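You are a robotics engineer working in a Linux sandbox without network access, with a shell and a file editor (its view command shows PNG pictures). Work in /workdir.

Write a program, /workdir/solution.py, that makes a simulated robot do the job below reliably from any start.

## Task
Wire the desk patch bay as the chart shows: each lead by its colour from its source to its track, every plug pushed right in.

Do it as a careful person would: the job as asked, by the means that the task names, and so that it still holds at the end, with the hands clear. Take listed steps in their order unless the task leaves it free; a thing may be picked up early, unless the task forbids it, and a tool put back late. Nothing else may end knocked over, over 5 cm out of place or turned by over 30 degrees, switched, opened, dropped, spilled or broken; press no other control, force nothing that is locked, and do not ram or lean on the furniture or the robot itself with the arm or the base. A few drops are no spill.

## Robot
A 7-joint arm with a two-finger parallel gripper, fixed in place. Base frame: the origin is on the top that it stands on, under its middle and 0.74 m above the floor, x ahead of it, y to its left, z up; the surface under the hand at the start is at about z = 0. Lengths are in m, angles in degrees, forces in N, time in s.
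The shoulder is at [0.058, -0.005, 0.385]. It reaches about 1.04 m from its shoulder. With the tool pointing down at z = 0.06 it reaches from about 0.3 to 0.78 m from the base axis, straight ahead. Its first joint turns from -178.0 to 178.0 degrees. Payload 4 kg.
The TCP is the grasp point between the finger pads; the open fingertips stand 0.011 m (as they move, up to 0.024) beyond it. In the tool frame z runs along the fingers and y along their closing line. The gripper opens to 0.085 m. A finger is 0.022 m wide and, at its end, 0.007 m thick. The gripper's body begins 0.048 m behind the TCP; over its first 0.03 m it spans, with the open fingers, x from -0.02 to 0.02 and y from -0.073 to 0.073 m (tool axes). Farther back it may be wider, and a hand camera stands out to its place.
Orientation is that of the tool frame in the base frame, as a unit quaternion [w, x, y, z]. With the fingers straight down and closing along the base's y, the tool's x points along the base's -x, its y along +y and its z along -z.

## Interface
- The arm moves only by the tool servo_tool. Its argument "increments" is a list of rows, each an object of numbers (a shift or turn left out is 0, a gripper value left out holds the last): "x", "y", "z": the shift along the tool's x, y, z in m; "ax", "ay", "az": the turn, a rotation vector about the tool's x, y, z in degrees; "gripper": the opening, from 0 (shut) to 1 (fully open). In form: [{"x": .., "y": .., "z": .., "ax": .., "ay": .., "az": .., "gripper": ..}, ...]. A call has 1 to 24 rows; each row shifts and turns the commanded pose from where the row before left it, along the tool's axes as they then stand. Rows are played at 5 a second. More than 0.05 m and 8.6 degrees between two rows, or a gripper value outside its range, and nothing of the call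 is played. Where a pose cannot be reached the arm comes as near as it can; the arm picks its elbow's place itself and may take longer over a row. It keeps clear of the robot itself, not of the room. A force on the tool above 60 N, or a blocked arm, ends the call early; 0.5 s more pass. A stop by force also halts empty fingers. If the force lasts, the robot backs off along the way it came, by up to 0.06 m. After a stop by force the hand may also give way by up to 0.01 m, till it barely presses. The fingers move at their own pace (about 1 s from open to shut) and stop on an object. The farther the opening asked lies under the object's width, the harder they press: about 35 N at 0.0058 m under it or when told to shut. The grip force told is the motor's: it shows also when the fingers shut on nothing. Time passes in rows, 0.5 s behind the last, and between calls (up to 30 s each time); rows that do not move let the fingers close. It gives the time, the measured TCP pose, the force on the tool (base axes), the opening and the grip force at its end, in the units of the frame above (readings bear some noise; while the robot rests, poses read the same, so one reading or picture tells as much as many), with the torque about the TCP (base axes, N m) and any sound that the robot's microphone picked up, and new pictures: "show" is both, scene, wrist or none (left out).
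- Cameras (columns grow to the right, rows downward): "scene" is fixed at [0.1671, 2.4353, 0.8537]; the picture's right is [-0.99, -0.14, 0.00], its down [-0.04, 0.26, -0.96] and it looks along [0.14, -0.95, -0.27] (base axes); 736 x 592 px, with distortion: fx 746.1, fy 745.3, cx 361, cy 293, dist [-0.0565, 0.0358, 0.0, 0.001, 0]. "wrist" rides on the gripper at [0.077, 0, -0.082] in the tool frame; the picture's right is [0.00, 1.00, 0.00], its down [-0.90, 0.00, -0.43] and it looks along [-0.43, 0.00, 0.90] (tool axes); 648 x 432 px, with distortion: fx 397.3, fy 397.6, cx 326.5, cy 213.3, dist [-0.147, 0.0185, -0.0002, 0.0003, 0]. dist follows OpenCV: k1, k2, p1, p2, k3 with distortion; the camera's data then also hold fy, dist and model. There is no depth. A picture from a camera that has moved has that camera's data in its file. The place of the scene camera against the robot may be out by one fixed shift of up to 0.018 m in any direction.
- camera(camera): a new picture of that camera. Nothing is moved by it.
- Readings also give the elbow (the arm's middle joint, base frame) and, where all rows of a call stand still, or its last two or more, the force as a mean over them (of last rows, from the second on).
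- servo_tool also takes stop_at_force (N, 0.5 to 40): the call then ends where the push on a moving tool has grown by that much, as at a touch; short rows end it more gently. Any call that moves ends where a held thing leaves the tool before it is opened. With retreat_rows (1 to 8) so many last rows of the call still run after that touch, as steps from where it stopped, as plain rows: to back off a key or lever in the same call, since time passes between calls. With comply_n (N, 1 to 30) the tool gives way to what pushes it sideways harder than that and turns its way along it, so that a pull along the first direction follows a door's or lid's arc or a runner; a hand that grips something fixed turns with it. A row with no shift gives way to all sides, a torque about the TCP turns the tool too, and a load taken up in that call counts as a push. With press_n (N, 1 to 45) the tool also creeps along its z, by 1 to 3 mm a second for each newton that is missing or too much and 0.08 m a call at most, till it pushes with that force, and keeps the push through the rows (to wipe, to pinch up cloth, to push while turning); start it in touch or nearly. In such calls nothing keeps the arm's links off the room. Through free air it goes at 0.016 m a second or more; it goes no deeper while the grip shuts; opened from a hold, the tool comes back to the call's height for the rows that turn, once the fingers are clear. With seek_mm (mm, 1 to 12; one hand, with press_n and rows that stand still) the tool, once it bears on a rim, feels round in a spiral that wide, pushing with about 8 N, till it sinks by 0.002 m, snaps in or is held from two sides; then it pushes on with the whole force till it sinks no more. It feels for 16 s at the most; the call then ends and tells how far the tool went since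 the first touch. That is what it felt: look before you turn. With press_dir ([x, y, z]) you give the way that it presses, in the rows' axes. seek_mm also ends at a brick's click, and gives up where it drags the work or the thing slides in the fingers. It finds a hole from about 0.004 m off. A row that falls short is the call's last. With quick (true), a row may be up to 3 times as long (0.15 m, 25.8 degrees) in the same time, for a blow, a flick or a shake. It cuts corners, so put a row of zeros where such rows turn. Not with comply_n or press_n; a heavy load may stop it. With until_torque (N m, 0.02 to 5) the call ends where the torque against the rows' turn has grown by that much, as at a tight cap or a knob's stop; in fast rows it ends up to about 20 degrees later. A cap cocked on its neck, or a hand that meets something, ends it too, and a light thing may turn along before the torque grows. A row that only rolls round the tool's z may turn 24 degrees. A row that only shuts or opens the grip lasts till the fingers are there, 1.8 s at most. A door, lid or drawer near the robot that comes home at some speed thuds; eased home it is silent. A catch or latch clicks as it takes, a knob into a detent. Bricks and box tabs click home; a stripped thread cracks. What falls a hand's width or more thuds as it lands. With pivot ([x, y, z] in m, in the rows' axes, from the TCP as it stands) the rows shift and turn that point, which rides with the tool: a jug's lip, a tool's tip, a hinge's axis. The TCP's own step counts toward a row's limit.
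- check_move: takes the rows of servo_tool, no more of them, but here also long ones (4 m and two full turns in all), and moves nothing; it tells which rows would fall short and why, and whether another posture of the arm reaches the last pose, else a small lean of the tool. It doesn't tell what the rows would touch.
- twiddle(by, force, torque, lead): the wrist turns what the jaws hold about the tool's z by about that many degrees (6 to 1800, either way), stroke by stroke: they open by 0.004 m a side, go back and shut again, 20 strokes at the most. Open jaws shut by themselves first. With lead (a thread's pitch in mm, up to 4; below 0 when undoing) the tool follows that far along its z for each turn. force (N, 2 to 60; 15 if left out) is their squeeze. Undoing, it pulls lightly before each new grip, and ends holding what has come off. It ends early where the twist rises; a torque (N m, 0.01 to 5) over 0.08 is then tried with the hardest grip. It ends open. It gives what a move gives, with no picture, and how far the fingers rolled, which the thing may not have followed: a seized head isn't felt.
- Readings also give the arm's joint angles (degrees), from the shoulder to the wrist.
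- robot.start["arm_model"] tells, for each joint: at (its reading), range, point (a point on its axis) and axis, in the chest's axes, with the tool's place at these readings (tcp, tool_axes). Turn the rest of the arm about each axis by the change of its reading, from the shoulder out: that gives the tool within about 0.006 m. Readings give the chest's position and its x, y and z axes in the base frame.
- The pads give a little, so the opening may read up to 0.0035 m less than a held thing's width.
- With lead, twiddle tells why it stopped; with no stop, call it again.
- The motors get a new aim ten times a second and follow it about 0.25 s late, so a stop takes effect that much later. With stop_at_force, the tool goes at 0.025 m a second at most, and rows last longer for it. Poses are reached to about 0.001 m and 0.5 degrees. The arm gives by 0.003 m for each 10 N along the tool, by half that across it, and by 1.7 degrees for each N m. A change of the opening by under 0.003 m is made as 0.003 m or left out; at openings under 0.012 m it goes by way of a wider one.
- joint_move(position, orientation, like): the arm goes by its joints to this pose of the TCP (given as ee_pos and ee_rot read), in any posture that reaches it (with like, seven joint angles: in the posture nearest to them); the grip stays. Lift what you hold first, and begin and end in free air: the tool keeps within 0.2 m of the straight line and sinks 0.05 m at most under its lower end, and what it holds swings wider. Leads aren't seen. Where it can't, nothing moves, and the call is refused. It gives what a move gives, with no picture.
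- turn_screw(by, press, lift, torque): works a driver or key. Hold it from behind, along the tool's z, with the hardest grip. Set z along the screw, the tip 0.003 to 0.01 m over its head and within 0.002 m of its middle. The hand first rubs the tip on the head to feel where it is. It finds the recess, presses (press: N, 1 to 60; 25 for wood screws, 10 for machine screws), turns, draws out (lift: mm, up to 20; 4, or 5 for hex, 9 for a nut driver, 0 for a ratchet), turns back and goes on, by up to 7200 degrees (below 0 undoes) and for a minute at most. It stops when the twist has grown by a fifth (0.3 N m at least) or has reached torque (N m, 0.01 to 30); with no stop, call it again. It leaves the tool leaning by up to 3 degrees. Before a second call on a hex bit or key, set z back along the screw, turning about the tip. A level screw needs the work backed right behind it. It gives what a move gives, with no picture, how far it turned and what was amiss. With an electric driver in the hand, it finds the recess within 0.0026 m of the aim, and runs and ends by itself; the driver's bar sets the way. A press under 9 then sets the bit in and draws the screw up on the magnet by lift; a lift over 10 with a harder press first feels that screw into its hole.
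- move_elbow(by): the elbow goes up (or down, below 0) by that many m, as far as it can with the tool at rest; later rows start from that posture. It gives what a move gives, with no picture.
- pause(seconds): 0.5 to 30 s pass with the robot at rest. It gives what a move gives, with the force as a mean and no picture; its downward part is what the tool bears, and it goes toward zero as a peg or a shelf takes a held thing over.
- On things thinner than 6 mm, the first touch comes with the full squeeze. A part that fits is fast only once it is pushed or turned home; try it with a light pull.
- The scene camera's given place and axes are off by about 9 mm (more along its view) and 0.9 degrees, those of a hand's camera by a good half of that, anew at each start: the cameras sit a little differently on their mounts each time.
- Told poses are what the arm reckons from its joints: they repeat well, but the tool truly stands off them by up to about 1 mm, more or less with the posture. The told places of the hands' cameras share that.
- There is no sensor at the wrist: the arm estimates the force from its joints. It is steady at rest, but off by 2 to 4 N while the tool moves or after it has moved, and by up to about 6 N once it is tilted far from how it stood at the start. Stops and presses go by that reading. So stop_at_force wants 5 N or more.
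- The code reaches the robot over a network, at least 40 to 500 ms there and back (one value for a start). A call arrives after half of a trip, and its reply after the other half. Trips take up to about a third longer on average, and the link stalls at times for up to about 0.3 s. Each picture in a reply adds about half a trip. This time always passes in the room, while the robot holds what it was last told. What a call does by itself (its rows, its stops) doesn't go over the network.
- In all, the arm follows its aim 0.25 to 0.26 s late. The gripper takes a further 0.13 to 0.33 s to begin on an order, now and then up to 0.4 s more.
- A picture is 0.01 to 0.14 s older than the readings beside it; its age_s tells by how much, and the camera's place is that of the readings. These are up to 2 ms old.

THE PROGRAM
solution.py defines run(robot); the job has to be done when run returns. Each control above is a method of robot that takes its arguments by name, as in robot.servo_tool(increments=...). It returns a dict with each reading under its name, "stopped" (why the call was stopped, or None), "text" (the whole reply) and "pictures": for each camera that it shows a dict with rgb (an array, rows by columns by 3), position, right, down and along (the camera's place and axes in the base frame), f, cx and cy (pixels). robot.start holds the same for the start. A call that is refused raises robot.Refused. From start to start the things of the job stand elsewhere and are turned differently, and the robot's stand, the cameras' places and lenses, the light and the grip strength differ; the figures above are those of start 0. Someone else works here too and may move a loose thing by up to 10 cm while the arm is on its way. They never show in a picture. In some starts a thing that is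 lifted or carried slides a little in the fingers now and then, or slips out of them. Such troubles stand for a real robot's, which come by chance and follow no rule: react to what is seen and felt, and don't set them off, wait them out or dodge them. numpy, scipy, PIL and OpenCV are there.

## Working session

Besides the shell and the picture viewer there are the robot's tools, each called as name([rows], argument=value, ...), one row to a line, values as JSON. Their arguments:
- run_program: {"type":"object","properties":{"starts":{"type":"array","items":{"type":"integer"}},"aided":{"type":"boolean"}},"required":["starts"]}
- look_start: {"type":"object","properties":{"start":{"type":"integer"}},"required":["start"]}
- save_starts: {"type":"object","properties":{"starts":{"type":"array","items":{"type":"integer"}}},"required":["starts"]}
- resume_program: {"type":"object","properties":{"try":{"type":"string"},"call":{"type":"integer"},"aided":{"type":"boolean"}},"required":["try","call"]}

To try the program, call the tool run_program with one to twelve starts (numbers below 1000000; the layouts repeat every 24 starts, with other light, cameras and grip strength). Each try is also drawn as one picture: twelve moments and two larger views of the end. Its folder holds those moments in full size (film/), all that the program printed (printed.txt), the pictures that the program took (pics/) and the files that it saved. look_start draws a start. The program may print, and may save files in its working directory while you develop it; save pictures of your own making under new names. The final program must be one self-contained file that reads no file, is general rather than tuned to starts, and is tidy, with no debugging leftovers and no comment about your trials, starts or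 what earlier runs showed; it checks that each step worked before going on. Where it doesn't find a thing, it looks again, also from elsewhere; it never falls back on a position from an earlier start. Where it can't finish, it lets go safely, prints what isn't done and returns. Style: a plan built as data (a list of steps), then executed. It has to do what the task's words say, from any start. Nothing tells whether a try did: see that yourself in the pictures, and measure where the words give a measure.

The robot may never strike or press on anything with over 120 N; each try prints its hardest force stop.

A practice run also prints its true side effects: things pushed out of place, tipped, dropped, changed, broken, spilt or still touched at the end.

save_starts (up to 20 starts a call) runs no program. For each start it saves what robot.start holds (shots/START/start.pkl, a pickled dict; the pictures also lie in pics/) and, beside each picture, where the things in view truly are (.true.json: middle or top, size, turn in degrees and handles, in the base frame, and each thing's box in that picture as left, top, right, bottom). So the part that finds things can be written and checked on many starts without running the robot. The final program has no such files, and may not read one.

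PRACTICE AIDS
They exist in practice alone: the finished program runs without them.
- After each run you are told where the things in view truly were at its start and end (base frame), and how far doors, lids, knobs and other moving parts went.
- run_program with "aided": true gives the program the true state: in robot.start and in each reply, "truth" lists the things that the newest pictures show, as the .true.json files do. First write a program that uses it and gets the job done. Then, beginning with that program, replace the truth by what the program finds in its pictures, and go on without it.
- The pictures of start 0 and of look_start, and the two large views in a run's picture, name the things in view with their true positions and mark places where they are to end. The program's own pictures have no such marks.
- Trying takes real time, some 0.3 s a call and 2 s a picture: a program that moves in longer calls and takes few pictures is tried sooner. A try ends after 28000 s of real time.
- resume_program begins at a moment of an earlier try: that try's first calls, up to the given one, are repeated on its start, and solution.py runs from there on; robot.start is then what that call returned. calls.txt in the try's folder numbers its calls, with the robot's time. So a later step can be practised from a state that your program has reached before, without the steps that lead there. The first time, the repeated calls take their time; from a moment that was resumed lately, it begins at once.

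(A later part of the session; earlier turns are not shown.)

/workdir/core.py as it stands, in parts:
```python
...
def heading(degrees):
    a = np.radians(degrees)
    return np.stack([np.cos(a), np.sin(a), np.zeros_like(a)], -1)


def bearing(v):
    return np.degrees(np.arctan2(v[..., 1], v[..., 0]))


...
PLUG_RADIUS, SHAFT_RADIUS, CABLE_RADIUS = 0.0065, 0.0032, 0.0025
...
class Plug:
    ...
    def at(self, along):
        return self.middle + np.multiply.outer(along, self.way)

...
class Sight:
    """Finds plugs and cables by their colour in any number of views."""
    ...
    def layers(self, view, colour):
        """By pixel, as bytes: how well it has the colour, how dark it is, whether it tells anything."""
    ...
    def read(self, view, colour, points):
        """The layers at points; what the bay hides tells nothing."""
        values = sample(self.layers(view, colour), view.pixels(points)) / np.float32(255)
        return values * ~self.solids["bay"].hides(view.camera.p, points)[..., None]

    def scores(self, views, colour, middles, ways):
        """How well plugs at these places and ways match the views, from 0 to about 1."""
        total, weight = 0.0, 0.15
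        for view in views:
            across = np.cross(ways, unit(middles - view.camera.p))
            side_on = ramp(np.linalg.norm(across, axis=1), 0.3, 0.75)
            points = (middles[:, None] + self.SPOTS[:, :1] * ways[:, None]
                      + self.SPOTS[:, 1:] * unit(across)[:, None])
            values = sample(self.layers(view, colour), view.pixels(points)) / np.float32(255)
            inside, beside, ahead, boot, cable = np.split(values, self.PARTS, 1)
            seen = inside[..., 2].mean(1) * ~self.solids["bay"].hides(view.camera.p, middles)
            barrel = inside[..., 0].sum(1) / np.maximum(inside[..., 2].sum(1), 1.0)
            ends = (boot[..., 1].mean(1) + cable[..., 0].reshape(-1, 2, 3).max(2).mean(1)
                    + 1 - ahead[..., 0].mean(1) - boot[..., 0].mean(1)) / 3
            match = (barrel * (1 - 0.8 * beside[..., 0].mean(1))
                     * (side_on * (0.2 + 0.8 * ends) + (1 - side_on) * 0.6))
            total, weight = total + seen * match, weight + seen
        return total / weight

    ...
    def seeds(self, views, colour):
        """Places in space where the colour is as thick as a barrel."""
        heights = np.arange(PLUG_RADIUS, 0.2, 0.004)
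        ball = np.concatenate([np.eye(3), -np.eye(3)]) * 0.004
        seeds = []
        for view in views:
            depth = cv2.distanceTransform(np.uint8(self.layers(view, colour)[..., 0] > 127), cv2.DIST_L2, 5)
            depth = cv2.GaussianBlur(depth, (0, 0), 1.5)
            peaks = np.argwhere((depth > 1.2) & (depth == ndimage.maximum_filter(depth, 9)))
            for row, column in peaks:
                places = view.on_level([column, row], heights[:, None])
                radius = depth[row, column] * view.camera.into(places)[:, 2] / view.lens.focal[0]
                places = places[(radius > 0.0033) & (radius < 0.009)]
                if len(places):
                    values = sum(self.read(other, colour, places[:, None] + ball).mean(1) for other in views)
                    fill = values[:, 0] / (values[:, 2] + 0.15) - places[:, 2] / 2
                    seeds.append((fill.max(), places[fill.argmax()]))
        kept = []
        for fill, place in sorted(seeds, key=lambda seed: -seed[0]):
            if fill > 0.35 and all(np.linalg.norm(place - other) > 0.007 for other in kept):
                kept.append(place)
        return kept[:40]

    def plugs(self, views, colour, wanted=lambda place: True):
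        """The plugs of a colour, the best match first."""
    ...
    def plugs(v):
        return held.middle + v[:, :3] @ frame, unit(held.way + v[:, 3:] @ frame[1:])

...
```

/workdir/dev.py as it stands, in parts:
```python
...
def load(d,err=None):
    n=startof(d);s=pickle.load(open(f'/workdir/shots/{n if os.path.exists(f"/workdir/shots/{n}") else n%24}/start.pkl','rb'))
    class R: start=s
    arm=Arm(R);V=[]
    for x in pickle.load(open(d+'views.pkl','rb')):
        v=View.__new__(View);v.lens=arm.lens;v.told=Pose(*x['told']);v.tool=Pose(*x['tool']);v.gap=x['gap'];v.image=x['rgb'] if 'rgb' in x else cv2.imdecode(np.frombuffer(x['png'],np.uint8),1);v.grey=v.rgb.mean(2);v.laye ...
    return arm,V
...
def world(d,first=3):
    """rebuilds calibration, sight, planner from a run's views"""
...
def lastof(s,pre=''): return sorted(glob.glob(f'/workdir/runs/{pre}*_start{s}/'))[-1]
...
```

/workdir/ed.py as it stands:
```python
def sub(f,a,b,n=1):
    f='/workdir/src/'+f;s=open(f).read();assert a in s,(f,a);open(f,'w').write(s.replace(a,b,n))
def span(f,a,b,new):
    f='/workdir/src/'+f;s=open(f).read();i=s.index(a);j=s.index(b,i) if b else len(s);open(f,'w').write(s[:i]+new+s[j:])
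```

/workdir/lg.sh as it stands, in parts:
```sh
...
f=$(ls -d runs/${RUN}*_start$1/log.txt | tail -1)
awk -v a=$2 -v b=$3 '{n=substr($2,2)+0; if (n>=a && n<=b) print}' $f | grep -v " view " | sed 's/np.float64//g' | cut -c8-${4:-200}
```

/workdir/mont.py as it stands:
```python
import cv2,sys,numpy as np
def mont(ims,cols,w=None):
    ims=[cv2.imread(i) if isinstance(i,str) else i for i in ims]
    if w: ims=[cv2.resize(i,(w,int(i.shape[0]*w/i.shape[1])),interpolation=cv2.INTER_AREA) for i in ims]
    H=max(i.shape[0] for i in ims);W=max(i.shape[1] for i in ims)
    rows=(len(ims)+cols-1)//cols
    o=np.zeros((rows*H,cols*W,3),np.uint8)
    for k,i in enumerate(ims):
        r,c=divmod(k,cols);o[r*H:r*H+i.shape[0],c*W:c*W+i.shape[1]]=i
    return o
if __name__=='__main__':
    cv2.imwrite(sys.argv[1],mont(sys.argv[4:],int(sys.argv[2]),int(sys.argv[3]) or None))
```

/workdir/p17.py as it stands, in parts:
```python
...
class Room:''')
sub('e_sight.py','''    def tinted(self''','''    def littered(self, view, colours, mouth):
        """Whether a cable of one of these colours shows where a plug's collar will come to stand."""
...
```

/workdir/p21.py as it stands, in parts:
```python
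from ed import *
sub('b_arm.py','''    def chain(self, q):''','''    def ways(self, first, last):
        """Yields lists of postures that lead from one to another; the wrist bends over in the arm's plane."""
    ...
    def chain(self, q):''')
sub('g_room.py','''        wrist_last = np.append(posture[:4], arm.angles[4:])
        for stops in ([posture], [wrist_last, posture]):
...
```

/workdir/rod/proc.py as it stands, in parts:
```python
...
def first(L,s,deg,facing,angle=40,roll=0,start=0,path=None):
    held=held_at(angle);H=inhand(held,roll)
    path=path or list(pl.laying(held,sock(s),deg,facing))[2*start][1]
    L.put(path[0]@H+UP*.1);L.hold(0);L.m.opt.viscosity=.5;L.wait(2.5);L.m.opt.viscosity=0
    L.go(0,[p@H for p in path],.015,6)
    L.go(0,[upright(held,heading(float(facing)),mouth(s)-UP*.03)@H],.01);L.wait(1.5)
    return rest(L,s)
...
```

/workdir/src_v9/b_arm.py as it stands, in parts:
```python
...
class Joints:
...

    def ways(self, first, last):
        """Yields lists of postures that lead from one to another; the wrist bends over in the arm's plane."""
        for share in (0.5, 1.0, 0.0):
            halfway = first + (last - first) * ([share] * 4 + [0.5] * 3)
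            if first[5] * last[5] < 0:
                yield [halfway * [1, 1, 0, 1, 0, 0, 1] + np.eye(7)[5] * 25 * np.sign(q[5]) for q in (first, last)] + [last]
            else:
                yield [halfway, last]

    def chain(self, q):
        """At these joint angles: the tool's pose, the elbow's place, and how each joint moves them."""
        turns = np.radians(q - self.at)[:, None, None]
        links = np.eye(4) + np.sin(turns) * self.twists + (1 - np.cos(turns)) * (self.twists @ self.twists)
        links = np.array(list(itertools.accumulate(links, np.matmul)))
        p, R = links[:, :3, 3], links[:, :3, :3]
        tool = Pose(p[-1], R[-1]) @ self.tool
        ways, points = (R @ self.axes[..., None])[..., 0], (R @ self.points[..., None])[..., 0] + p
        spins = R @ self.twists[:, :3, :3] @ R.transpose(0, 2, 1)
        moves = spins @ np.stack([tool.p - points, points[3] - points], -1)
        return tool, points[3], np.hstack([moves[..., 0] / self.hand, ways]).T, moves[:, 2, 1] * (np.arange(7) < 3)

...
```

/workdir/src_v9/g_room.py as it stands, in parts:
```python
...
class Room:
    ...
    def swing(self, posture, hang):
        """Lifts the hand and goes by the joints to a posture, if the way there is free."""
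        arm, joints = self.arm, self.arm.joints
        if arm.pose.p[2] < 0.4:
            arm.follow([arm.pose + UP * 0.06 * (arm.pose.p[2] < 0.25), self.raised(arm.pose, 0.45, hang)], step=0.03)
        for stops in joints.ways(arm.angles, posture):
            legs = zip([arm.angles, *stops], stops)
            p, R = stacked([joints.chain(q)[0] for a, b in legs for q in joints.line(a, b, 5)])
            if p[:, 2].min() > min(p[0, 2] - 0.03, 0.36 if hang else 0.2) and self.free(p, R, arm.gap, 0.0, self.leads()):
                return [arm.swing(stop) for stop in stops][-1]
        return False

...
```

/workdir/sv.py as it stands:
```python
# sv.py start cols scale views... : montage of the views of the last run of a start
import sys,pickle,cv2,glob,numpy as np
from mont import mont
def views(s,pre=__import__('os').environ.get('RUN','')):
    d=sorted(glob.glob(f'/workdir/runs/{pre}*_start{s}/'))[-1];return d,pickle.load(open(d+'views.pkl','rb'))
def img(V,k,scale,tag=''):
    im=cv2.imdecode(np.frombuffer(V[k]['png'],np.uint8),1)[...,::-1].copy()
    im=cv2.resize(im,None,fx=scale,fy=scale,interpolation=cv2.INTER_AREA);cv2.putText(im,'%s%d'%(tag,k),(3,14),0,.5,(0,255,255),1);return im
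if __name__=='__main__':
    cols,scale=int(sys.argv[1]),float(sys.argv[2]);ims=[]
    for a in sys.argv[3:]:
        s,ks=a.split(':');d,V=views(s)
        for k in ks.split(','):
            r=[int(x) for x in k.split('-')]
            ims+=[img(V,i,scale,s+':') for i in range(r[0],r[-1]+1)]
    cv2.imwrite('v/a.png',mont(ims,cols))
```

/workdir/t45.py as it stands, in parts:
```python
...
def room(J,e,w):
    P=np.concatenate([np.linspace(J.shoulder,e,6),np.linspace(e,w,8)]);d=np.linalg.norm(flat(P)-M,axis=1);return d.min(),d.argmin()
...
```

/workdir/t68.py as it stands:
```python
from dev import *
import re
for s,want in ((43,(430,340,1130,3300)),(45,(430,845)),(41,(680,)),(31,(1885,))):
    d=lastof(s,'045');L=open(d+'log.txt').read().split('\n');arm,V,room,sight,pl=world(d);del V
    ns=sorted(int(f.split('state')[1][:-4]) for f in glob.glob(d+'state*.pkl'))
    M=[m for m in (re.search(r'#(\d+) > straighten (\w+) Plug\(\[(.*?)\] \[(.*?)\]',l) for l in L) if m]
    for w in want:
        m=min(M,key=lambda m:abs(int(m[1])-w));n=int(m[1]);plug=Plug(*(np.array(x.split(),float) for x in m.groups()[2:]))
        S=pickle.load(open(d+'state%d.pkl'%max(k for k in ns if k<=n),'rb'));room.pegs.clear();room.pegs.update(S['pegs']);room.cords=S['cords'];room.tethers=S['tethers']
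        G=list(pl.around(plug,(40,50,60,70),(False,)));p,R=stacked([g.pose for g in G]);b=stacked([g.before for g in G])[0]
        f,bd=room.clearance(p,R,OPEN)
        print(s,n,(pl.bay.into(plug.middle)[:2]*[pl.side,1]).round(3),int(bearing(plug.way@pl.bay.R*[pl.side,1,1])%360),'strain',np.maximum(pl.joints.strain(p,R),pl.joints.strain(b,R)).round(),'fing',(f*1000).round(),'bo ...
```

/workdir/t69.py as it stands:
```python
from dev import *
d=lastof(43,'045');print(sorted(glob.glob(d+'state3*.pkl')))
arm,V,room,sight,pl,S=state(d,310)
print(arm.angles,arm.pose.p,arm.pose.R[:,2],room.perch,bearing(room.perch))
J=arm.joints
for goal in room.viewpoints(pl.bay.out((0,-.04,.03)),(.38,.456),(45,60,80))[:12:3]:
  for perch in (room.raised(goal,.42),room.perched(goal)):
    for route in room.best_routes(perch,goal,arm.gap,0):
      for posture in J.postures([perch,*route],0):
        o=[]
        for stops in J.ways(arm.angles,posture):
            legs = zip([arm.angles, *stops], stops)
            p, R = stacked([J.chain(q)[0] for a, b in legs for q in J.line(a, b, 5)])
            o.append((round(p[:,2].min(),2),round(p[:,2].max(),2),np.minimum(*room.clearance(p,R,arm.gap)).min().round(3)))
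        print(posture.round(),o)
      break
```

```bash
cd /workdir && cat > p24.py <<'P'
from ed import *
span('b_arm.py','    def ways(self, first, last):','    def chain(','''    def ways(self, first, last, aside):
        """Yields lists of postures that lead from one to another; the wrist bends over in the arm's plane.

        The later ones turn the arm to the bearing aside before the wrist moves.
        """
        halfways = [([], first + (last - first) * ([share] * 4 + [0.5] * 3)) for share in (0.5, 1.0, 0.0)]
        for more in (0, 25, -25):
            arm = [aside + more, 20, 0, 80]
            halfways.append(([np.append(arm, first[4:])], np.append(arm, (first[4:] + last[4:]) / 2)))
        for before, halfway in halfways:
            if first[5] * last[5] < 0:
                straight = halfway * [1, 1, 0, 1, 0, 0, 1]
                yield [*before, *(straight + np.eye(7)[5] * 25 * np.sign(q[5]) for q in (first, last)), last]
            else:
                yield [*before, halfway, last]

''')
sub('g_room.py','joints.ways(arm.angles, posture)','joints.ways(arm.angles, posture, bearing(self.perch - joints.shoulder))')
P
python3 p24.py && ./build.sh && sed -i 's/J.ways(arm.angles,posture)/J.ways(arm.angles,posture,bearing(room.perch-J.shoulder))/' t69.py && sed -i 's/o.append((round.*/o.append((round(p[:,2].min(),2),np.minimum(*room.clearance(p,R,arm.gap)).min().round(3)))/' t69.py && timeout 500 python3 t69.py | sed 's/np.float64//g'
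```

```text
['/workdir/runs/045_start43/state3005.pkl', '/workdir/runs/045_start43/state3021.pkl', '/workdir/runs/045_start43/state3041.pkl', '/workdir/runs/045_start43/state310.pkl', '/workdir/runs/045_start43/state3129.pkl', '/workdir/runs/045_start43/state314.pkl', '/workdir/runs/045_start43/state3146.pkl', '/workdir/runs/045_start43/state3227.pkl', '/workdir/runs/045_start43/state3289.pkl', '/workdir/runs/045_start43/state3373.pkl', '/workdir/runs/045_start43/state3390.pkl', '/workdir/runs/045_start43/state340.pkl', '/workdir/runs/045_start43/state3442.pkl', '/workdir/runs/045_start43/state3458.pkl', '/workdir/runs/045_start43/state3479.pkl', '/workdir/runs/045_start43/state3555.pkl', '/workdir/runs/045_start43/state3575.pkl', '/workdir/runs/045_start43/state3631.pkl']
[   3.    70.   -96.3   53.2 -157.4  -96.5   73.3] [0.3996 0.4095 0.4504] [-0.6647  0.4638 -0.5857] [0.0605 0.46   0.    ] 82.51287623901125
[ 18.  13.   0.  96. -28.  79. -71.] [((0.29), (-0.219)), ((0.34), (-0.094)), ((0.09), (-0.29)), ((0.35), (0.023)), ((0.35), (0.024)), ((0.35), (-0.049))]
[ 18.  13.   0.  96. 152. -79. 109.] [((0.33), (-0.17)), ((0.33), (-0.155)), ((0.33), (-0.185)), ((0.35), (0.023)), ((0.35), (0.024)), ((0.35), (-0.03))]
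[  76.   21.  -22.   73.    8.   87. -107.] [((0.29), (-0.13)), ((0.34), (-0.005)), ((0.09), (-0.29)), ((0.35), (0.023)), ((0.35), (0.024)), ((0.35), (-0.049))]
[ 40.  20.  -0.  80. -12.  84. -69.] [((0.28), (-0.202)), ((0.33), (-0.096)), ((0.09), (-0.29)), ((0.35), (0.023)), ((0.35), (0.024)), ((0.35), (-0.049))]
[ 40.  20.  -0.  80. 168. -84. 111.] [((0.33), (-0.158)), ((0.33), (-0.139)), ((0.33), (-0.185)), ((0.35), (0.023)), ((0.35), (0.024)), ((0.35), (-0.027))]
[ 76.  21. -22.  73.   8.  87. -86.] [((0.29), (-0.13)), ((0.34), (-0.004)), ((0.09), (-0.29)), ((0.35), (0.023)), ((0.35), (0.024)), ((0.35), (-0.049))]
[  65.   24.  -41.   73. -165.  -88.   87.] [((0.42), (0.004)), ((0.42), (0.003)), ((0.42), (-0.002)), ((0.35), (0.023)), ((0.35), (0.024)), ((0.35), (0.022))]
[  41.   36.   -0.   56.  -12.  104. -114.] [((0.27), (-0.24)), ((0.32), (-0.138)), ((0.09), (-0.29)), ((0.35), (-0.011)), ((0.35), (-0.011)), ((0.35), (-0.049))]
[  41.   36.   -0.   56.  168. -104.   66.] [((0.31), (-0.16)), ((0.31), (-0.151)), ((0.33), (-0.164)), ((0.35), (-0.011)), ((0.35), (-0.011)), ((0.35), (-0.015))]
[  90.   20.   -0.   73.    0.   86. -120.] [((0.29), (-0.096)), ((0.34), (0.024)), ((0.09), (-0.29)), ((0.35), (0.023)), ((0.35), (0.024)), ((0.35), (-0.05))]
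[  65.   24.  -41.   73. -165.  -88.   47.] [((0.42), (0.004)), ((0.42), (0.004)), ((0.42), (0.004)), ((0.35), (0.023)), ((0.35), (0.024)), ((0.35), (0.022))]
[  34.   23.    0.   79.  -18.   89. -134.] [((0.28), (-0.22)), ((0.33), (-0.118)), ((0.09), (-0.29)), ((0.35), (0.012)), ((0.35), (0.012)), ((0.35), (-0.05))]
[ 34.  23.   0.  79. 162. -89.  46.] [((0.32), (-0.161)), ((0.32), (-0.151)), ((0.33), (-0.182)), ((0.35), (0.011)), ((0.35), (0.011)), ((0.35), (-0.024))]
[  90.   20.   -0.   73.    0.   86. -148.] [((0.29), (-0.096)), ((0.34), (0.024)), ((0.09), (-0.29)), ((0.35), (0.023)), ((0.35), (0.024)), ((0.35), (-0.05))]
```

```bash
cd /workdir && RUN=045 python3 sv.py 3 1 41:209 41:210 41:211 && grep -n "view 20[6-9]\|view 21[0-3]" -A1 runs/045_start41/log.txt | cut -c1-260
```

```text
608:1948.9 #1115 view 206 [0.59 0.12 0.36]
609-1948.9 #1115 plugs orange ['Plug([0.6105 0.2221 0.0072] [-0.82  0.58 -0.04] 0.75)err [ 0.7 -0.  -0.3] tilt 87/89', 'Plug([0.6121 0.2003 0.0069] [-0.98  0.17  0.1 ] 0.72)err [ 1.4  0.4 -0.8] tilt 95/96']
--
615:1966.6 #1118 view 207 [0.79 0.1  0.17]
616-1966.6 #1118 checked Plug([0.7269 0.1288 0.0027] [-0.92  0.4   0.  ] 1.00) 
617:1969.0 #1120 view 208 [0.79 0.1  0.12]
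618-1969.0 #1120 checked Plug([0.7269 0.1288 0.0027] [-0.92  0.4   0.  ] 1.00) 
619:2005.7 #1139 view 209 [0.45 0.28 0.26]
620-2005.7 #1139 plugs orange ['Plug([0.4315 0.3982 0.0723] [0.31 0.36 0.88] 0.51)err [ 18.3 -43.5  75.9] tilt 151/90', 'Plug([0.7494 0.74   0.039 ] [-0.67  0.73 -0.07] 0.51)err [311.4 297.8  31.1] tilt 85/90']
621:2010.3 #1142 view 210 [0.6  0.37 0.36]
622-2010.3 #1142 plugs orange ['Plug([0.4315 0.3982 0.0719] [0.31 0.37 0.88] 0.51)err [ 18.2 -43.4  75.4] tilt 151/90', 'Plug([0.5666 0.3903 0.1944] [-0.69 -0.58  0.44] 0.45)err [128.3 -67.6 192.7] tilt 116/90']
623:2014.8 #1145 view 211 [0.61 0.21 0.33]
624-2014.8 #1145 plugs orange ['Plug([0.5341 0.3047 0.1967] [-0.42  0.53 -0.74] 0.52)err [  99.1 -140.   180.8] tilt 42/90']
625:2018.8 #1148 view 212 [0.58 0.22 0.51]
626-2018.8 #1148 plugs orange []
627:2022.7 #1151 view 213 [0.55 0.15 0.47]
628-2022.7 #1151 plugs orange ['Plug([0.453  0.3819 0.0987] [0.37 0.49 0.79] 0.46)']
```

View /workdir/v/a.png

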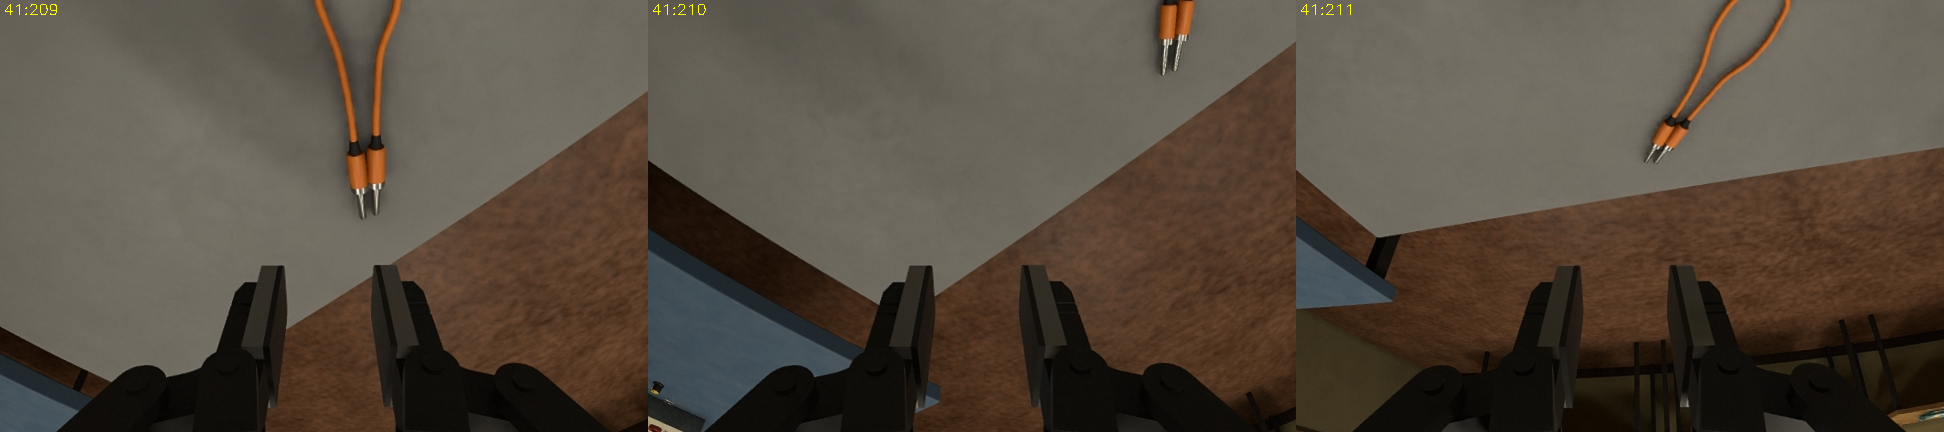

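```bash
cd /workdir && cp core.py core_old.py && cat > p25.py <<'P'
from ed import *
sub('e_sight.py','''            match = (barrel * (1 - 0.8 * beside[..., 0].mean(1))
''','''            sides = np.sort(beside[..., 0].reshape(-1, 3, 2).mean(1), 1)
            match = (barrel * (1 - sides @ (0.55, 0.25))
''')
sub('e_sight.py','"""Places in space where the colour is as thick as a barrel."""','"""Places in space where the colour is as thick as a barrel, or as two that touch."""')
span('e_sight.py','''                places = places[(radius > 0.0033) & (radius < 0.009)]
''','''        kept = []''','''                singles = [places[(radius > 0.0033) & (radius < 0.009)]]
                pairs = places[(radius > 0.009) & (radius < 0.015) & (heights < 0.012)]
                for places in singles + [pairs + way * PLUG_RADIUS for way in heading(np.arange(0.0, 360.0, 60.0))]:
                    if len(places):
                        values = sum(self.read(other, colour, places[:, None] + ball).mean(1) for other in views)
                        fill = values[:, 0] / (values[:, 2] + 0.15) - places[:, 2] / 2
                        seeds.append((fill.max(), places[fill.argmax()]))
''')
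P
python3 p25.py && ./build.sh && cat > t70.py <<'P'
import sys,importlib,re
from dev import *
import core_old
def run(s,pre,sets=None,step=1):
    d=lastof(s,pre);arm,V,room,sight,pl=world(d);raw=pickle.load(open(d+'views.pkl','rb'))
    old=core_old.Sight(sight.bay,room,sight.grey)
    L=open(d+'log.txt').read().split('\n');ns=sorted(int(f.split('state')[1][:-4]) for f in glob.glob(d+'state*.pkl'))
    if sets is None:
        sets=[];cur=[]
        for l in L:
            m=re.search(r'#(\d+) view (\d+)',l)
            if m: cur.append(int(m[2]))
            m=re.search(r'#(\d+) found (\w+)',l)
            if m: sets.append((int(m[1]),m[2],cur[-2:]))
        sets=sets[::step]
    for n,c,ids in sets:
        room.pegs.clear()
        if ns and ns[0]<=n: room.pegs.update(pickle.load(open(d+'state%d.pkl'%max(k for k in ns if k<=n),'rb'))['pegs'])
        loose=lambda p:all(np.linalg.norm(q[2]-p)>.018 for q in room.pegs.values())
        T=[t for i in ids for t in raw[i]['truth'] if t['name']==c+' plug']
        o=[]
        for S in (old,sight):
            t0=time.time();r=S.plugs([V[i] for i in ids],c,loose)
            o.append(' '.join('%.2f/%.1f'%(p.score,min([np.linalg.norm(p.at(.012)-t['centre']) for t in T]+[9])*1000) for p in r).ljust(24)+'%.1fs'%(time.time()-t0))
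        for i in ids: V[i].layers.clear()
        print(s,ids,c.ljust(7),' | '.join(o))
run(41,'045',[(1139,'orange',[209]),(1139,'orange',[209,210]),(1139,'orange',[209,211]),(1139,'orange',[209,210,211]),(1139,'orange',[212]),(1139,'orange',[213])])
if len(sys.argv)>1:
    for s in (47,45): run(s,'045',step=2)
    for s in (2,9,13): run(s,'043',step=2)
P
timeout 570 python3 t70.py all
```

```text
41 [209] orange  0.53/378.2 0.52/90.4    0.2s | 0.65/2.6 0.64/89.4      0.2s
41 [209, 210] orange  0.51/88.7 0.43/241.1    0.4s | 0.64/87.9 0.57/1.7      0.5s
41 [209, 211] orange  0.52/249.9 0.43/1046.7  0.4s | 0.67/3.1 0.52/249.8     0.5s
41 [209, 210, 211] orange  0.52/248.5 0.43/1047.0  0.6s | 0.61/2.1 0.56/2.9       0.8s
41 [212] orange  0.42/129.6              0.1s | 0.60/1.9 0.48/127.5     0.2s
41 [213] orange  0.46/9000.0             0.1s | 0.57/9000.0 0.55/9000.0 0.1s
47 [13, 14] yellow  0.86/5.7 0.83/4.7       0.3s | 0.86/5.9 0.84/4.8       0.3s
47 [24, 25] yellow  0.89/1.8 0.89/2.3       0.1s | 0.90/2.4 0.90/1.7       0.1s
47 [44, 45] yellow  0.89/4.5 0.51/154.4     0.2s | 0.89/4.6 0.51/156.0     0.2s
47 [64, 65] red     0.87/1.9 0.85/1.9       0.1s | 0.87/1.9 0.85/1.9       0.1s
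47 [73, 74] red     0.88/1.3 0.87/1.9       0.1s | 0.88/1.3 0.88/1.8       0.1s
47 [91, 92] red     0.86/0.7 0.81/22.9      0.1s | 0.86/1.1 0.81/20.9      0.1s
47 [110, 111] blue    0.92/0.8 0.91/1.0       0.1s | 0.93/0.8 0.91/1.3       0.1s
47 [133, 134] blue    0.89/1.4 0.49/89.3      0.2s | 0.90/1.8 0.49/87.5      0.2s
47 [154, 155] green   0.81/1.2 0.81/0.9       0.1s | 0.81/0.9 0.81/1.3       0.1s
47 [173, 174] green   0.86/3.1                0.1s | 0.86/3.1                0.1s
47 [193, 194] orange  0.80/9000.0 0.57/9000.0 0.5s | 0.81/9000.0 0.57/9000.0 0.5s
47 [218, 219] orange  0.47/9000.0 0.44/9000.0 0.3s | 0.55/9000.0 0.45/9000.0 0.3s
47 [228, 229] orange  0.91/9000.0 0.50/9000.0 0.3s | 0.87/9000.0 0.50/9000.0 0.3s
47 [257, 258] white   0.75/4.7                0.1s | 0.75/4.9                0.1s
45 [14, 15] white   0.86/5.4 0.82/6.4       0.3s | 0.86/5.4 0.82/6.3       0.3s
45 [25, 26] white   0.86/1.0 0.86/1.4       0.1s | 0.86/1.0 0.86/1.4       0.1s
45 [46, 47] white   0.67/2.5 0.49/49.3      0.1s | 0.67/2.5 0.49/49.5      0.1s
45 [58, 59] white   0.84/2.2                0.1s | 0.84/2.2                0.1s
45 [77, 78] orange  0.89/9000.0 0.88/9000.0 0.2s | 0.89/9000.0 0.89/9000.0 0.3s
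45 [93, 94] orange  0.66/9000.0 0.51/9000.0 0.4s | 0.67/9000.0 0.51/9000.0 0.4s
45 [105, 106] orange  0.88/9000.0 0.51/9000.0 0.3s | 0.89/9000.0 0.53/9000.0 0.2s
45 [117, 118] orange  0.77/9000.0 0.56/9000.0 0.3s | 0.78/9000.0 0.57/9000.0 0.3s
45 [134, 135] orange  0.82/9000.0 0.47/9000.0 0.3s | 0.83/9000.0 0.47/9000.0 0.3s
45 [146, 147] orange  0.85/9000.0 0.49/9000.0 0.2s | 0.85/9000.0 0.50/9000.0 0.2s
45 [159, 160] orange  0.62/9000.0 0.43/9000.0 0.2s | 0.64/9000.0 0.52/9000.0 0.3s
45 [173, 174] orange  0.85/9000.0             0.2s | 0.87/9000.0             0.2s
45 [187, 188] orange  0.86/9000.0 0.47/9000.0 0.3s | 0.86/9000.0 0.47/9000.0 0.3s
45 [201, 202] green   0.87/1.3 0.85/1.4       0.1s | 0.87/1.3 0.86/1.4       0.1s
45 [223, 224] green   0.82/1.4 0.49/134.9     0.1s | 0.82/1.6 0.49/135.6     0.1s
45 [241, 242] blue    0.79/5.6 0.77/4.7       0.1s | 0.80/5.5 0.80/5.9       0.1s
45 [261, 262] blue    0.84/3.8 0.44/54.0      0.2s | 0.85/3.7 0.45/34.6      0.2s
45 [280, 281] red     0.87/5.4 0.86/4.4       0.1s | 0.87/4.6 0.85/4.3       0.1s
45 [290, 291] red     0.89/0.9 0.86/1.8       0.1s | 0.89/0.9 0.86/1.8       0.1s
45 [299, 300] red     0.83/5.1 0.80/6.2       0.1s | 0.83/5.2 0.80/6.2       0.1s
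45 [328, 329] yellow  0.85/3.9 0.84/1.6       0.1s | 0.88/4.0 0.87/4.4       0.1s
45 [338, 339] yellow  0.89/3.8 0.86/3.8       0.1s | 0.89/3.8 0.87/3.9       0.1s
45 [367, 368] orange  0.78/9000.0 0.48/9000.0 0.3s | 0.79/9000.0 0.50/9000.0 0.3s
45 [376, 377] orange  0.87/9000.0 0.44/9000.0 0.2s | 0.87/9000.0 0.44/9000.0 0.1s
45 [389, 390] orange  0.67/9000.0 0.49/9000.0 0.2s | 0.68/9000.0 0.52/9000.0 0.2s
45 [406, 407] orange  0.55/9000.0 0.52/9000.0 0.2s | 0.53/9000.0 0.52/9000.0 0.2s
2 [13, 14] white   0.87/4.5 0.86/5.0       0.2s | 0.87/5.4 0.78/1.9       0.3s
2 [23, 24] white   0.90/3.9 0.88/4.1       0.2s | 0.90/4.0 0.88/4.2       0.2s
2 [40, 41] white   0.86/1.7                0.1s | 0.86/1.7                0.1s
2 [58, 59] orange  0.91/9000.0 0.91/9000.0 0.1s | 0.91/9000.0 0.91/9000.0 0.1s
2 [77, 78] orange  0.84/9000.0             0.4s | 0.85/9000.0             0.4s
2 [98, 99] green   0.85/1.8 0.83/1.6       0.2s | 0.85/1.9 0.85/1.8       0.2s
2 [128, 129] blue    0.89/1.0 0.89/0.9       0.1s | 0.90/0.9 0.89/0.8       0.1s
2 [138, 139] blue    0.87/2.3 0.87/2.3       0.1s | 0.88/2.2 0.87/2.3       0.1s
2 [148, 149] blue    0.92/1.3 0.90/1.6       0.1s | 0.92/1.3 0.90/1.6       0.1s
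2 [173, 174] blue    0.84/2.2 0.42/136.6     0.2s | 0.85/2.3 0.43/134.0     0.3s
2 [201, 202] red     0.89/0.4 0.86/1.6       0.2s | 0.89/0.6 0.86/1.7       0.2s
2 [230, 231] yellow  0.91/1.2 0.90/1.1       0.2s | 0.91/1.1 0.91/1.3       0.1s
2 [239, 240] yellow  0.89/4.5 0.88/4.3       0.1s | 0.89/4.5 0.89/4.5       0.1s
2 [288, 289] yellow  0.51/7.2                0.1s | 0.60/6.9                0.1s
2 [313, 314] yellow  0.53/41.0 0.53/38.9     0.2s | 0.53/40.3 0.52/23.7     0.2s
2 [333, 334] yellow  0.68/12.2               0.2s | 0.70/11.1               0.2s
2 [354, 355] yellow  0.56/43.5 0.49/120.1    0.3s | 0.57/44.0 0.50/119.0    0.2s
2 [363, 364] yellow  0.64/1.4 0.54/98.8      0.2s | 0.75/1.6 0.62/30.2      0.2s
2 [377, 378] yellow  0.83/0.8                0.1s | 0.84/1.0                0.1s
9 [13, 14] white   0.77/1.9 0.72/2.7       0.3s | 0.77/1.8 0.72/2.7       0.2s
9 [23, 24] white   0.89/2.3 0.88/1.0       0.1s | 0.89/2.3 0.88/1.0       0.1s
9 [51, 52] orange  0.92/9000.0 0.84/9000.0 0.2s | 0.92/9000.0 0.84/9000.0 0.1s
9 [61, 62] orange  0.91/9000.0 0.90/9000.0 0.4s | 0.91/9000.0 0.90/9000.0 0.5s
9 [82, 83] orange  0.85/9000.0 0.50/9000.0 0.3s | 0.86/9000.0 0.51/9000.0 0.3s
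9 [95, 96] orange  0.87/9000.0 0.57/9000.0 0.5s | 0.87/9000.0 0.57/9000.0 0.5s
9 [108, 109] orange  0.88/9000.0 0.47/9000.0 0.5s | 0.88/9000.0 0.49/9000.0 0.4s
9 [121, 122] orange  0.58/9000.0 0.47/9000.0 0.5s | 0.62/9000.0 0.58/9000.0 0.4s
9 [150, 151] green   0.69/26.1 0.51/113.3    0.2s | 0.73/23.3 0.51/113.9    0.1s
9 [169, 170] blue    0.92/0.8 0.91/0.8       0.1s | 0.92/0.8 0.91/0.6       0.1s
9 [196, 197] red     0.82/1.8 0.80/1.6       0.1s | 0.82/1.8 0.81/1.5       0.2s
9 [206, 207] red     0.82/6.2 0.81/4.0       0.1s | 0.82/6.3 0.81/3.8       0.1s
9 [237, 238] yellow  0.90/0.8 0.90/0.5       0.1s | 0.91/0.8 0.90/0.5       0.1s
9 [246, 247] yellow  0.88/0.8 0.85/0.7       0.1s | 0.88/0.8 0.86/0.7       0.1s
9 [263, 264] yellow  0.80/2.7                0.3s | 0.80/2.9                0.2s
9 [278, 279] yellow  0.91/1.5 0.51/54.0      0.3s | 0.91/1.5 0.52/53.1      0.5s
9 [288, 289] yellow  0.90/0.9                0.1s | 0.90/0.9                0.1s
13 [13, 14] yellow  0.91/0.7 0.91/1.0       0.3s | 0.91/0.8 0.91/1.0       0.2s
13 [23, 24] yellow  0.90/2.3 0.88/3.2       0.3s | 0.91/2.3 0.89/3.1       0.4s
13 [40, 41] yellow  0.79/2.2                0.3s | 0.79/2.2                0.3s
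13 [58, 59] yellow  0.88/1.8 0.52/91.1      0.3s | 0.89/1.6 0.51/92.1      0.2s
13 [71, 72] yellow  0.92/1.4                0.2s | 0.92/1.5                0.2s
13 [89, 90] red     0.90/0.7 0.89/1.2       0.1s | 0.91/0.7 0.89/1.3       0.1s
13 [108, 109] red     0.91/1.6                0.2s | 0.91/1.6                0.1s
13 [133, 134] blue    0.92/1.2 0.90/1.2       0.2s | 0.92/1.1 0.90/1.5       0.1s
13 [160, 161] green   0.88/2.7 0.88/1.6       0.2s | 0.89/2.9 0.88/1.7       0.2s
13 [190, 191] orange  0.90/9000.0 0.90/9000.0 0.3s | 0.91/9000.0 0.90/9000.0 0.3s
13 [203, 204] orange  0.90/9000.0 0.89/9000.0 0.3s | 0.90/9000.0 0.89/9000.0 0.4s
13 [232, 233] white   0.87/3.2 0.81/3.2       0.2s | 0.87/3.2 0.81/3.2       0.2s
```

```bash
cd /workdir && timeout 500 python3 t68.py; RUN=045 ./ev.sh 43 45 31 | cut -c1-330
```

```text
43 430 [-0.048 -0.116] 310 strain [1. 0. 0. 0.] fing [ 3.  7. 12. 17.] body [-15.  -9.  -3.   1.] pegs [32. 40. 56. 66.]
43 346 [-0.1  -0.12] 299 strain [202.   0.   0.   0.] fing [ 7. 12. 17. 23.] body [-11.  -6.  -0.   6.] pegs [38. 46. 58. 72.]
43 1124 [ 0.039 -0.166] 233 strain [0. 0. 0. 0.] fing [52. 56. 60. 65.] body [-14.  -1.  17.  28.] pegs [59. 59. 59. 61.]
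43 3295 [ 0.076 -0.111] 225 strain [0. 0. 0. 0.] fing [ 1.  5. 10. 15.] body [-14. -10.  -6.  -2.] pegs [-13. -13.   1.  17.]
45 431 [-0.099 -0.134] 245 strain [0. 0. 0. 0.] fing [23. 28. 33. 39.] body [-10.  -2.   5.  14.] pegs [-9.  2. 16. 35.]
45 845 [-0.089 -0.142] 235 strain [0. 0. 0. 0.] fing [31. 35. 40. 46.] body [-7.  1.  8. 17.] pegs [-14.   1.  22.  35.]
41 684 [ 0.035 -0.116] 224 strain [0. 0. 0. 0.] fing [ 4.  8. 12. 17.] body [-13.  -7.  -4.   1.] pegs [31. 29. 29. 29.]
31 1885 [ 0.081 -0.148] 201 strain [103. 103. 102. 101.] fing [41. 43. 45. 47.] body [-4. -1.  6. 13.] pegs [21. 21. 26. 37.]
== runs/045_start43/log.txt
#51 fir yellow: fetch fetch [#158 the arm fell short of its way]
#162 fir yellow: fetch c17 J p9.4 p-0.2
#310 sec yellow: STOP#314(the arm was blocked (hand on something ) [#314 a move was stopped: stopped in row 5: the arm was blocked (hand on som] J
#340 sec yellow: r154D259h299 straighten r103D265h345 straighten r151D264h296 straighten [#403 the second yellow plug can't be gripped]
#424 sec yellow: r149D279h310 straighten [#446 the arm fell short of its way] J
#496 sec yellow: r147D273h317 straighten r157D284h317 straighten J r104D264h297 straighten [#590 the second yellow plug can't be gripped]
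#606 sec yellow: r152D268h301 straighten r149D279h311 straighten [#651 the arm fell short of its way] J
#701 sec yellow: r150D273h302 straighten r177D287h326 straighten r110D269h338 straighten [#769 the second yellow plug can't be gripped]
#788 fir red: fetch p10.6 p0.8
#905 sec red: r232D263h244 J p20.0 p0.0
#982 fir blue: J [#1013 there is no way to the blue lead's first socket] J
#1054 fir blue: p-0.2
#1118 sec blue: r198D274h233 straighten r190D270h331 straighten J r194D284h348 straighten c9 [#1204 there is no way back to the blue plug's rest]
#1224 sec blue: r193D285h346 straighten r199D273h337 [#1272 the fingers shut to 0.0 mm]
#1295 sec blue: r184D276h331 straighten r191D285h350 straighten r208D262h318 [#1366 the fingers shut to 0.0 mm]
#1387 sec blue: r229D261h215 seek p21.0 p? f22 p? f22 p? f22 p? f22 [#1550 the blue plug did not go home]
#1566 men blue: p? [#1577 the socket is empty]
#1596 fir green: fetch c17 p0.4
#1703 sec green: r230D253h232 J p10.2 p-0.2
#1778 fir orange: fetch [#1846 there is no way to the orange lead's first socket] J
#1883 fir orange: [#1903 there is no way to the orange lead's first socket] J
#2076 fir orange: fetch J [#2139 there is no way to the orange lead's first socket] J
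#2184 fir white: p0.4
#2247 sec white: r213D212h201 p4.2 p4.0 comb p4.0 comb seek p4.6 comb seek p-0.2
#2406 sec yellow: r65D332h126 straighten r154D259h298 straighten r150D262h305 straighten [#2473 the second yellow plug can't be gripped]
#2494 sec yellow: r150D272h306 straighten r145D271h310 straighten r160D278h313 straighten [#2568 the arm fell short of its way]
#2601 sec yellow: r162D279h314 straighten r107D259h23 straighten r145D278h319 straighten J [#2694 the second yellow plug can't be gripped]
#2710 sec yellow: r147D273h313 straighten J c11 [#2738 the yellow lead is not where it was] J
#2764 sec yellow: r148D273h312 straighten [#2787 the arm fell short of its way]
#2824 sec yellow: r27D305h144 straighten [#2854 the arm fell short of its way]
#2891 sec blue: r163D303h233 straighten [#2914 the fingers shut to 0.0 mm]
#2931 sec blue: r157D301h221 straighten [#2959 there is no way back to the blue plug's rest] J
#3005 sec blue: r157D302h218 straighten [#3021 the second blue plug can't be gripped]
#3041 sec blue: r158D300h223 straighten r199D267h233 straighten r201D264h242 straighten [#3129 the second blue plug can't be gripped]
#3146 sec blue: r198D268h252 straighten r211D258h263 p0.0
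#3227 fir orange: J p-0.2
#3289 sec orange: r149D253h225 straighten c17 J c15 c17 r213D270h246 straighten c9 r224D261h244 straighten [#3373 the second orange plug can't be gripped]
#3390 sec orange: r218D258h239 p-0.0
#3442 sec yellow: r58D313h304 [#3458 the fingers shut to 3.3 mm]
#3479 sec yellow: r172D265h260 straighten r185D257h257 straighten r170D232h213 straighten [#3555 the second yellow plug can't be gripped]
#3575 sec yellow: r219D257h265 seek p-0.6
== runs/045_start45/log.txt
#50 fir white: fetch c19 J p0.0
#165 sec white: r189D307h331 [#182 the fingers came down on something]
#201 sec white: r184D307h335 straighten c15 r217D304h323 straighten r215D288h309 p0.2
#317 fir orange: fetch p0.4 STOP#415(the arm was blocked; the commanded pose) STOP#418(the arm was blocked; the commanded pose) [#418 a move was stopped: stopped in row 7: the arm was blocked; the command] STOP#421(the arm was blocked; the commanded pose) STOP#424(the arm was blocked; the commanded pose) [#424 a move was stopped
#424 sec orange: r127D233h245 straighten r133D230h245 straighten r107D180h151 straighten [#504 the second orange plug can't be gripped]
#523 sec orange: r116D239h264 straighten r84D210h351 straighten [#566 the fingers shut to 4.4 mm]
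#583 sec orange: r112D246h264 STOP#598(the held thing left the tool; the comma) [#598 the fingers shut to 0.0 mm]
#619 sec orange: r110D247h264 straighten r100D259h281 straighten c9 J r49D281h122 straighten J [#725 the second orange plug can't be gripped]
#748 sec orange: r108D249h246 straighten r97D258h264 straighten r122D239h237 straighten [#822 the second orange plug can't be gripped]
#839 sec orange: r128D239h235 straighten r129D238h229 straighten r105D249h255 straighten [#919 the second orange plug can't be gripped]
#939 fir green: fetch p5.2 p0.2
#1098 sec green: r195D272h326 J p0.2
#1169 fir blue: fetch c17 p0.6
#1280 sec blue: r29D154h108 straighten r237D234h213 J p21.4 p0.2
#1403 fir red: fetch J fetch J p5.6 p0.2
#1639 sec red: r185D314h16 J p-0.4 J
#1725 fir yellow: J fetch J p0.2
#1863 sec yellow: r248D251h251 p0.6
#1923 sec orange: r95D259h257 straighten r146D241h230 straighten r151D240h226 STOP#1992(the arm was blocked; the commanded pose) [#1992 a move was stopped: stopped in row 10: the arm was blocked; the comman]
#2017 sec orange: r92D273h293 straighten r163D245h245 straighten r128D258h273 straighten [#2094 the second orange plug can't be gripped] J
#2121 sec orange: r180D241h233 straighten r221D225h205 J p5.6 p0.2 STOP#2233(the arm was blocked; the commanded pose) STOP#2237(the arm was blocked; the commanded pose) [#2237 a move was stopped: stopped in row 5: the arm was blocked; the command]
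== runs/045_start31/log.txt
#50 fir yellow: J p-1.0 J
#129 sec yellow: r195D255h295 p11.0 p0.2
#220 fir red: fetch J p-0.4
#332 sec red: r236D254h223 straighten c11 r228D222h200 J p12.4 p0.0
#435 fir blue: J p0.0
#534 sec blue: r191D297h331 straighten r215D288h315 seek p4.8 p4.4 comb seek seek seek p0.4
#666 fir green: fetch c17 fetch c17 seek p10.8 p0.0
#831 sec green: r51D296h209 straighten r229D275h355 straighten r217D241h286 STOP#926(the arm was blocked (forearm on somethi) [#926 a move was stopped: stopped in row 11: the arm was blocked (forearm on] STOP#928(the arm was blocked (forearm on somethi) STOP#930(the arm was blocked (forearm on somethi)
#944 sec green: r7D257h35 [#954 the green lead is not where it was]
#975 sec green: r200D144h144 p10.4 p-0.4
#1051 fir orange: fetch J p10.8 p0.2 J
#1209 sec orange: r193D289h302 J p4.2 p3.4 comb p0.2
#1314 fir white: [#1331 there is no way to the white lead's first socket] J
#1371 fir white: J [#1417 there is no way to the white lead's first socket] J
#1457 fir white: fetch J fetch J fetch J p1.2 p-0.0
#1696 sec white: r84D229h149 [#1713 the arm fell short of its way] J
#1760 sec white: r89D227h150 straighten c9 r107D250h193 straighten r116D247h190 straighten c7 J [#1852 the second white plug can't be gripped] J
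#1879 sec white: r122D251h201 straighten r131D259h217 straighten r128D268h231 J p10.0 p0.0 J
```

```bash
cd /workdir && for x in "43 424 440" "43 1224 1240" "45 424 440" "45 748 760" "31 1879 1890"; do set -- $x; f=runs/045_start$1/log.txt; awk -v a=$2 -v b=$3 '{n=substr($2,2)+0; if (n>=a && n<=b && $3=="view") printf "%s ", $4}' $f; echo; done
```

```text
75 76 77 78 79 
216 217 218 219 220 
93 94 95 96 
153 154 155 156 
346 347 348 349 
```

```bash
cd /workdir && RUN=045 python3 sv.py 3 1 43:75 43:76 43:216 43:217 45:93 45:94 45:153 31:346 31:347
```

```text
(no output)
```

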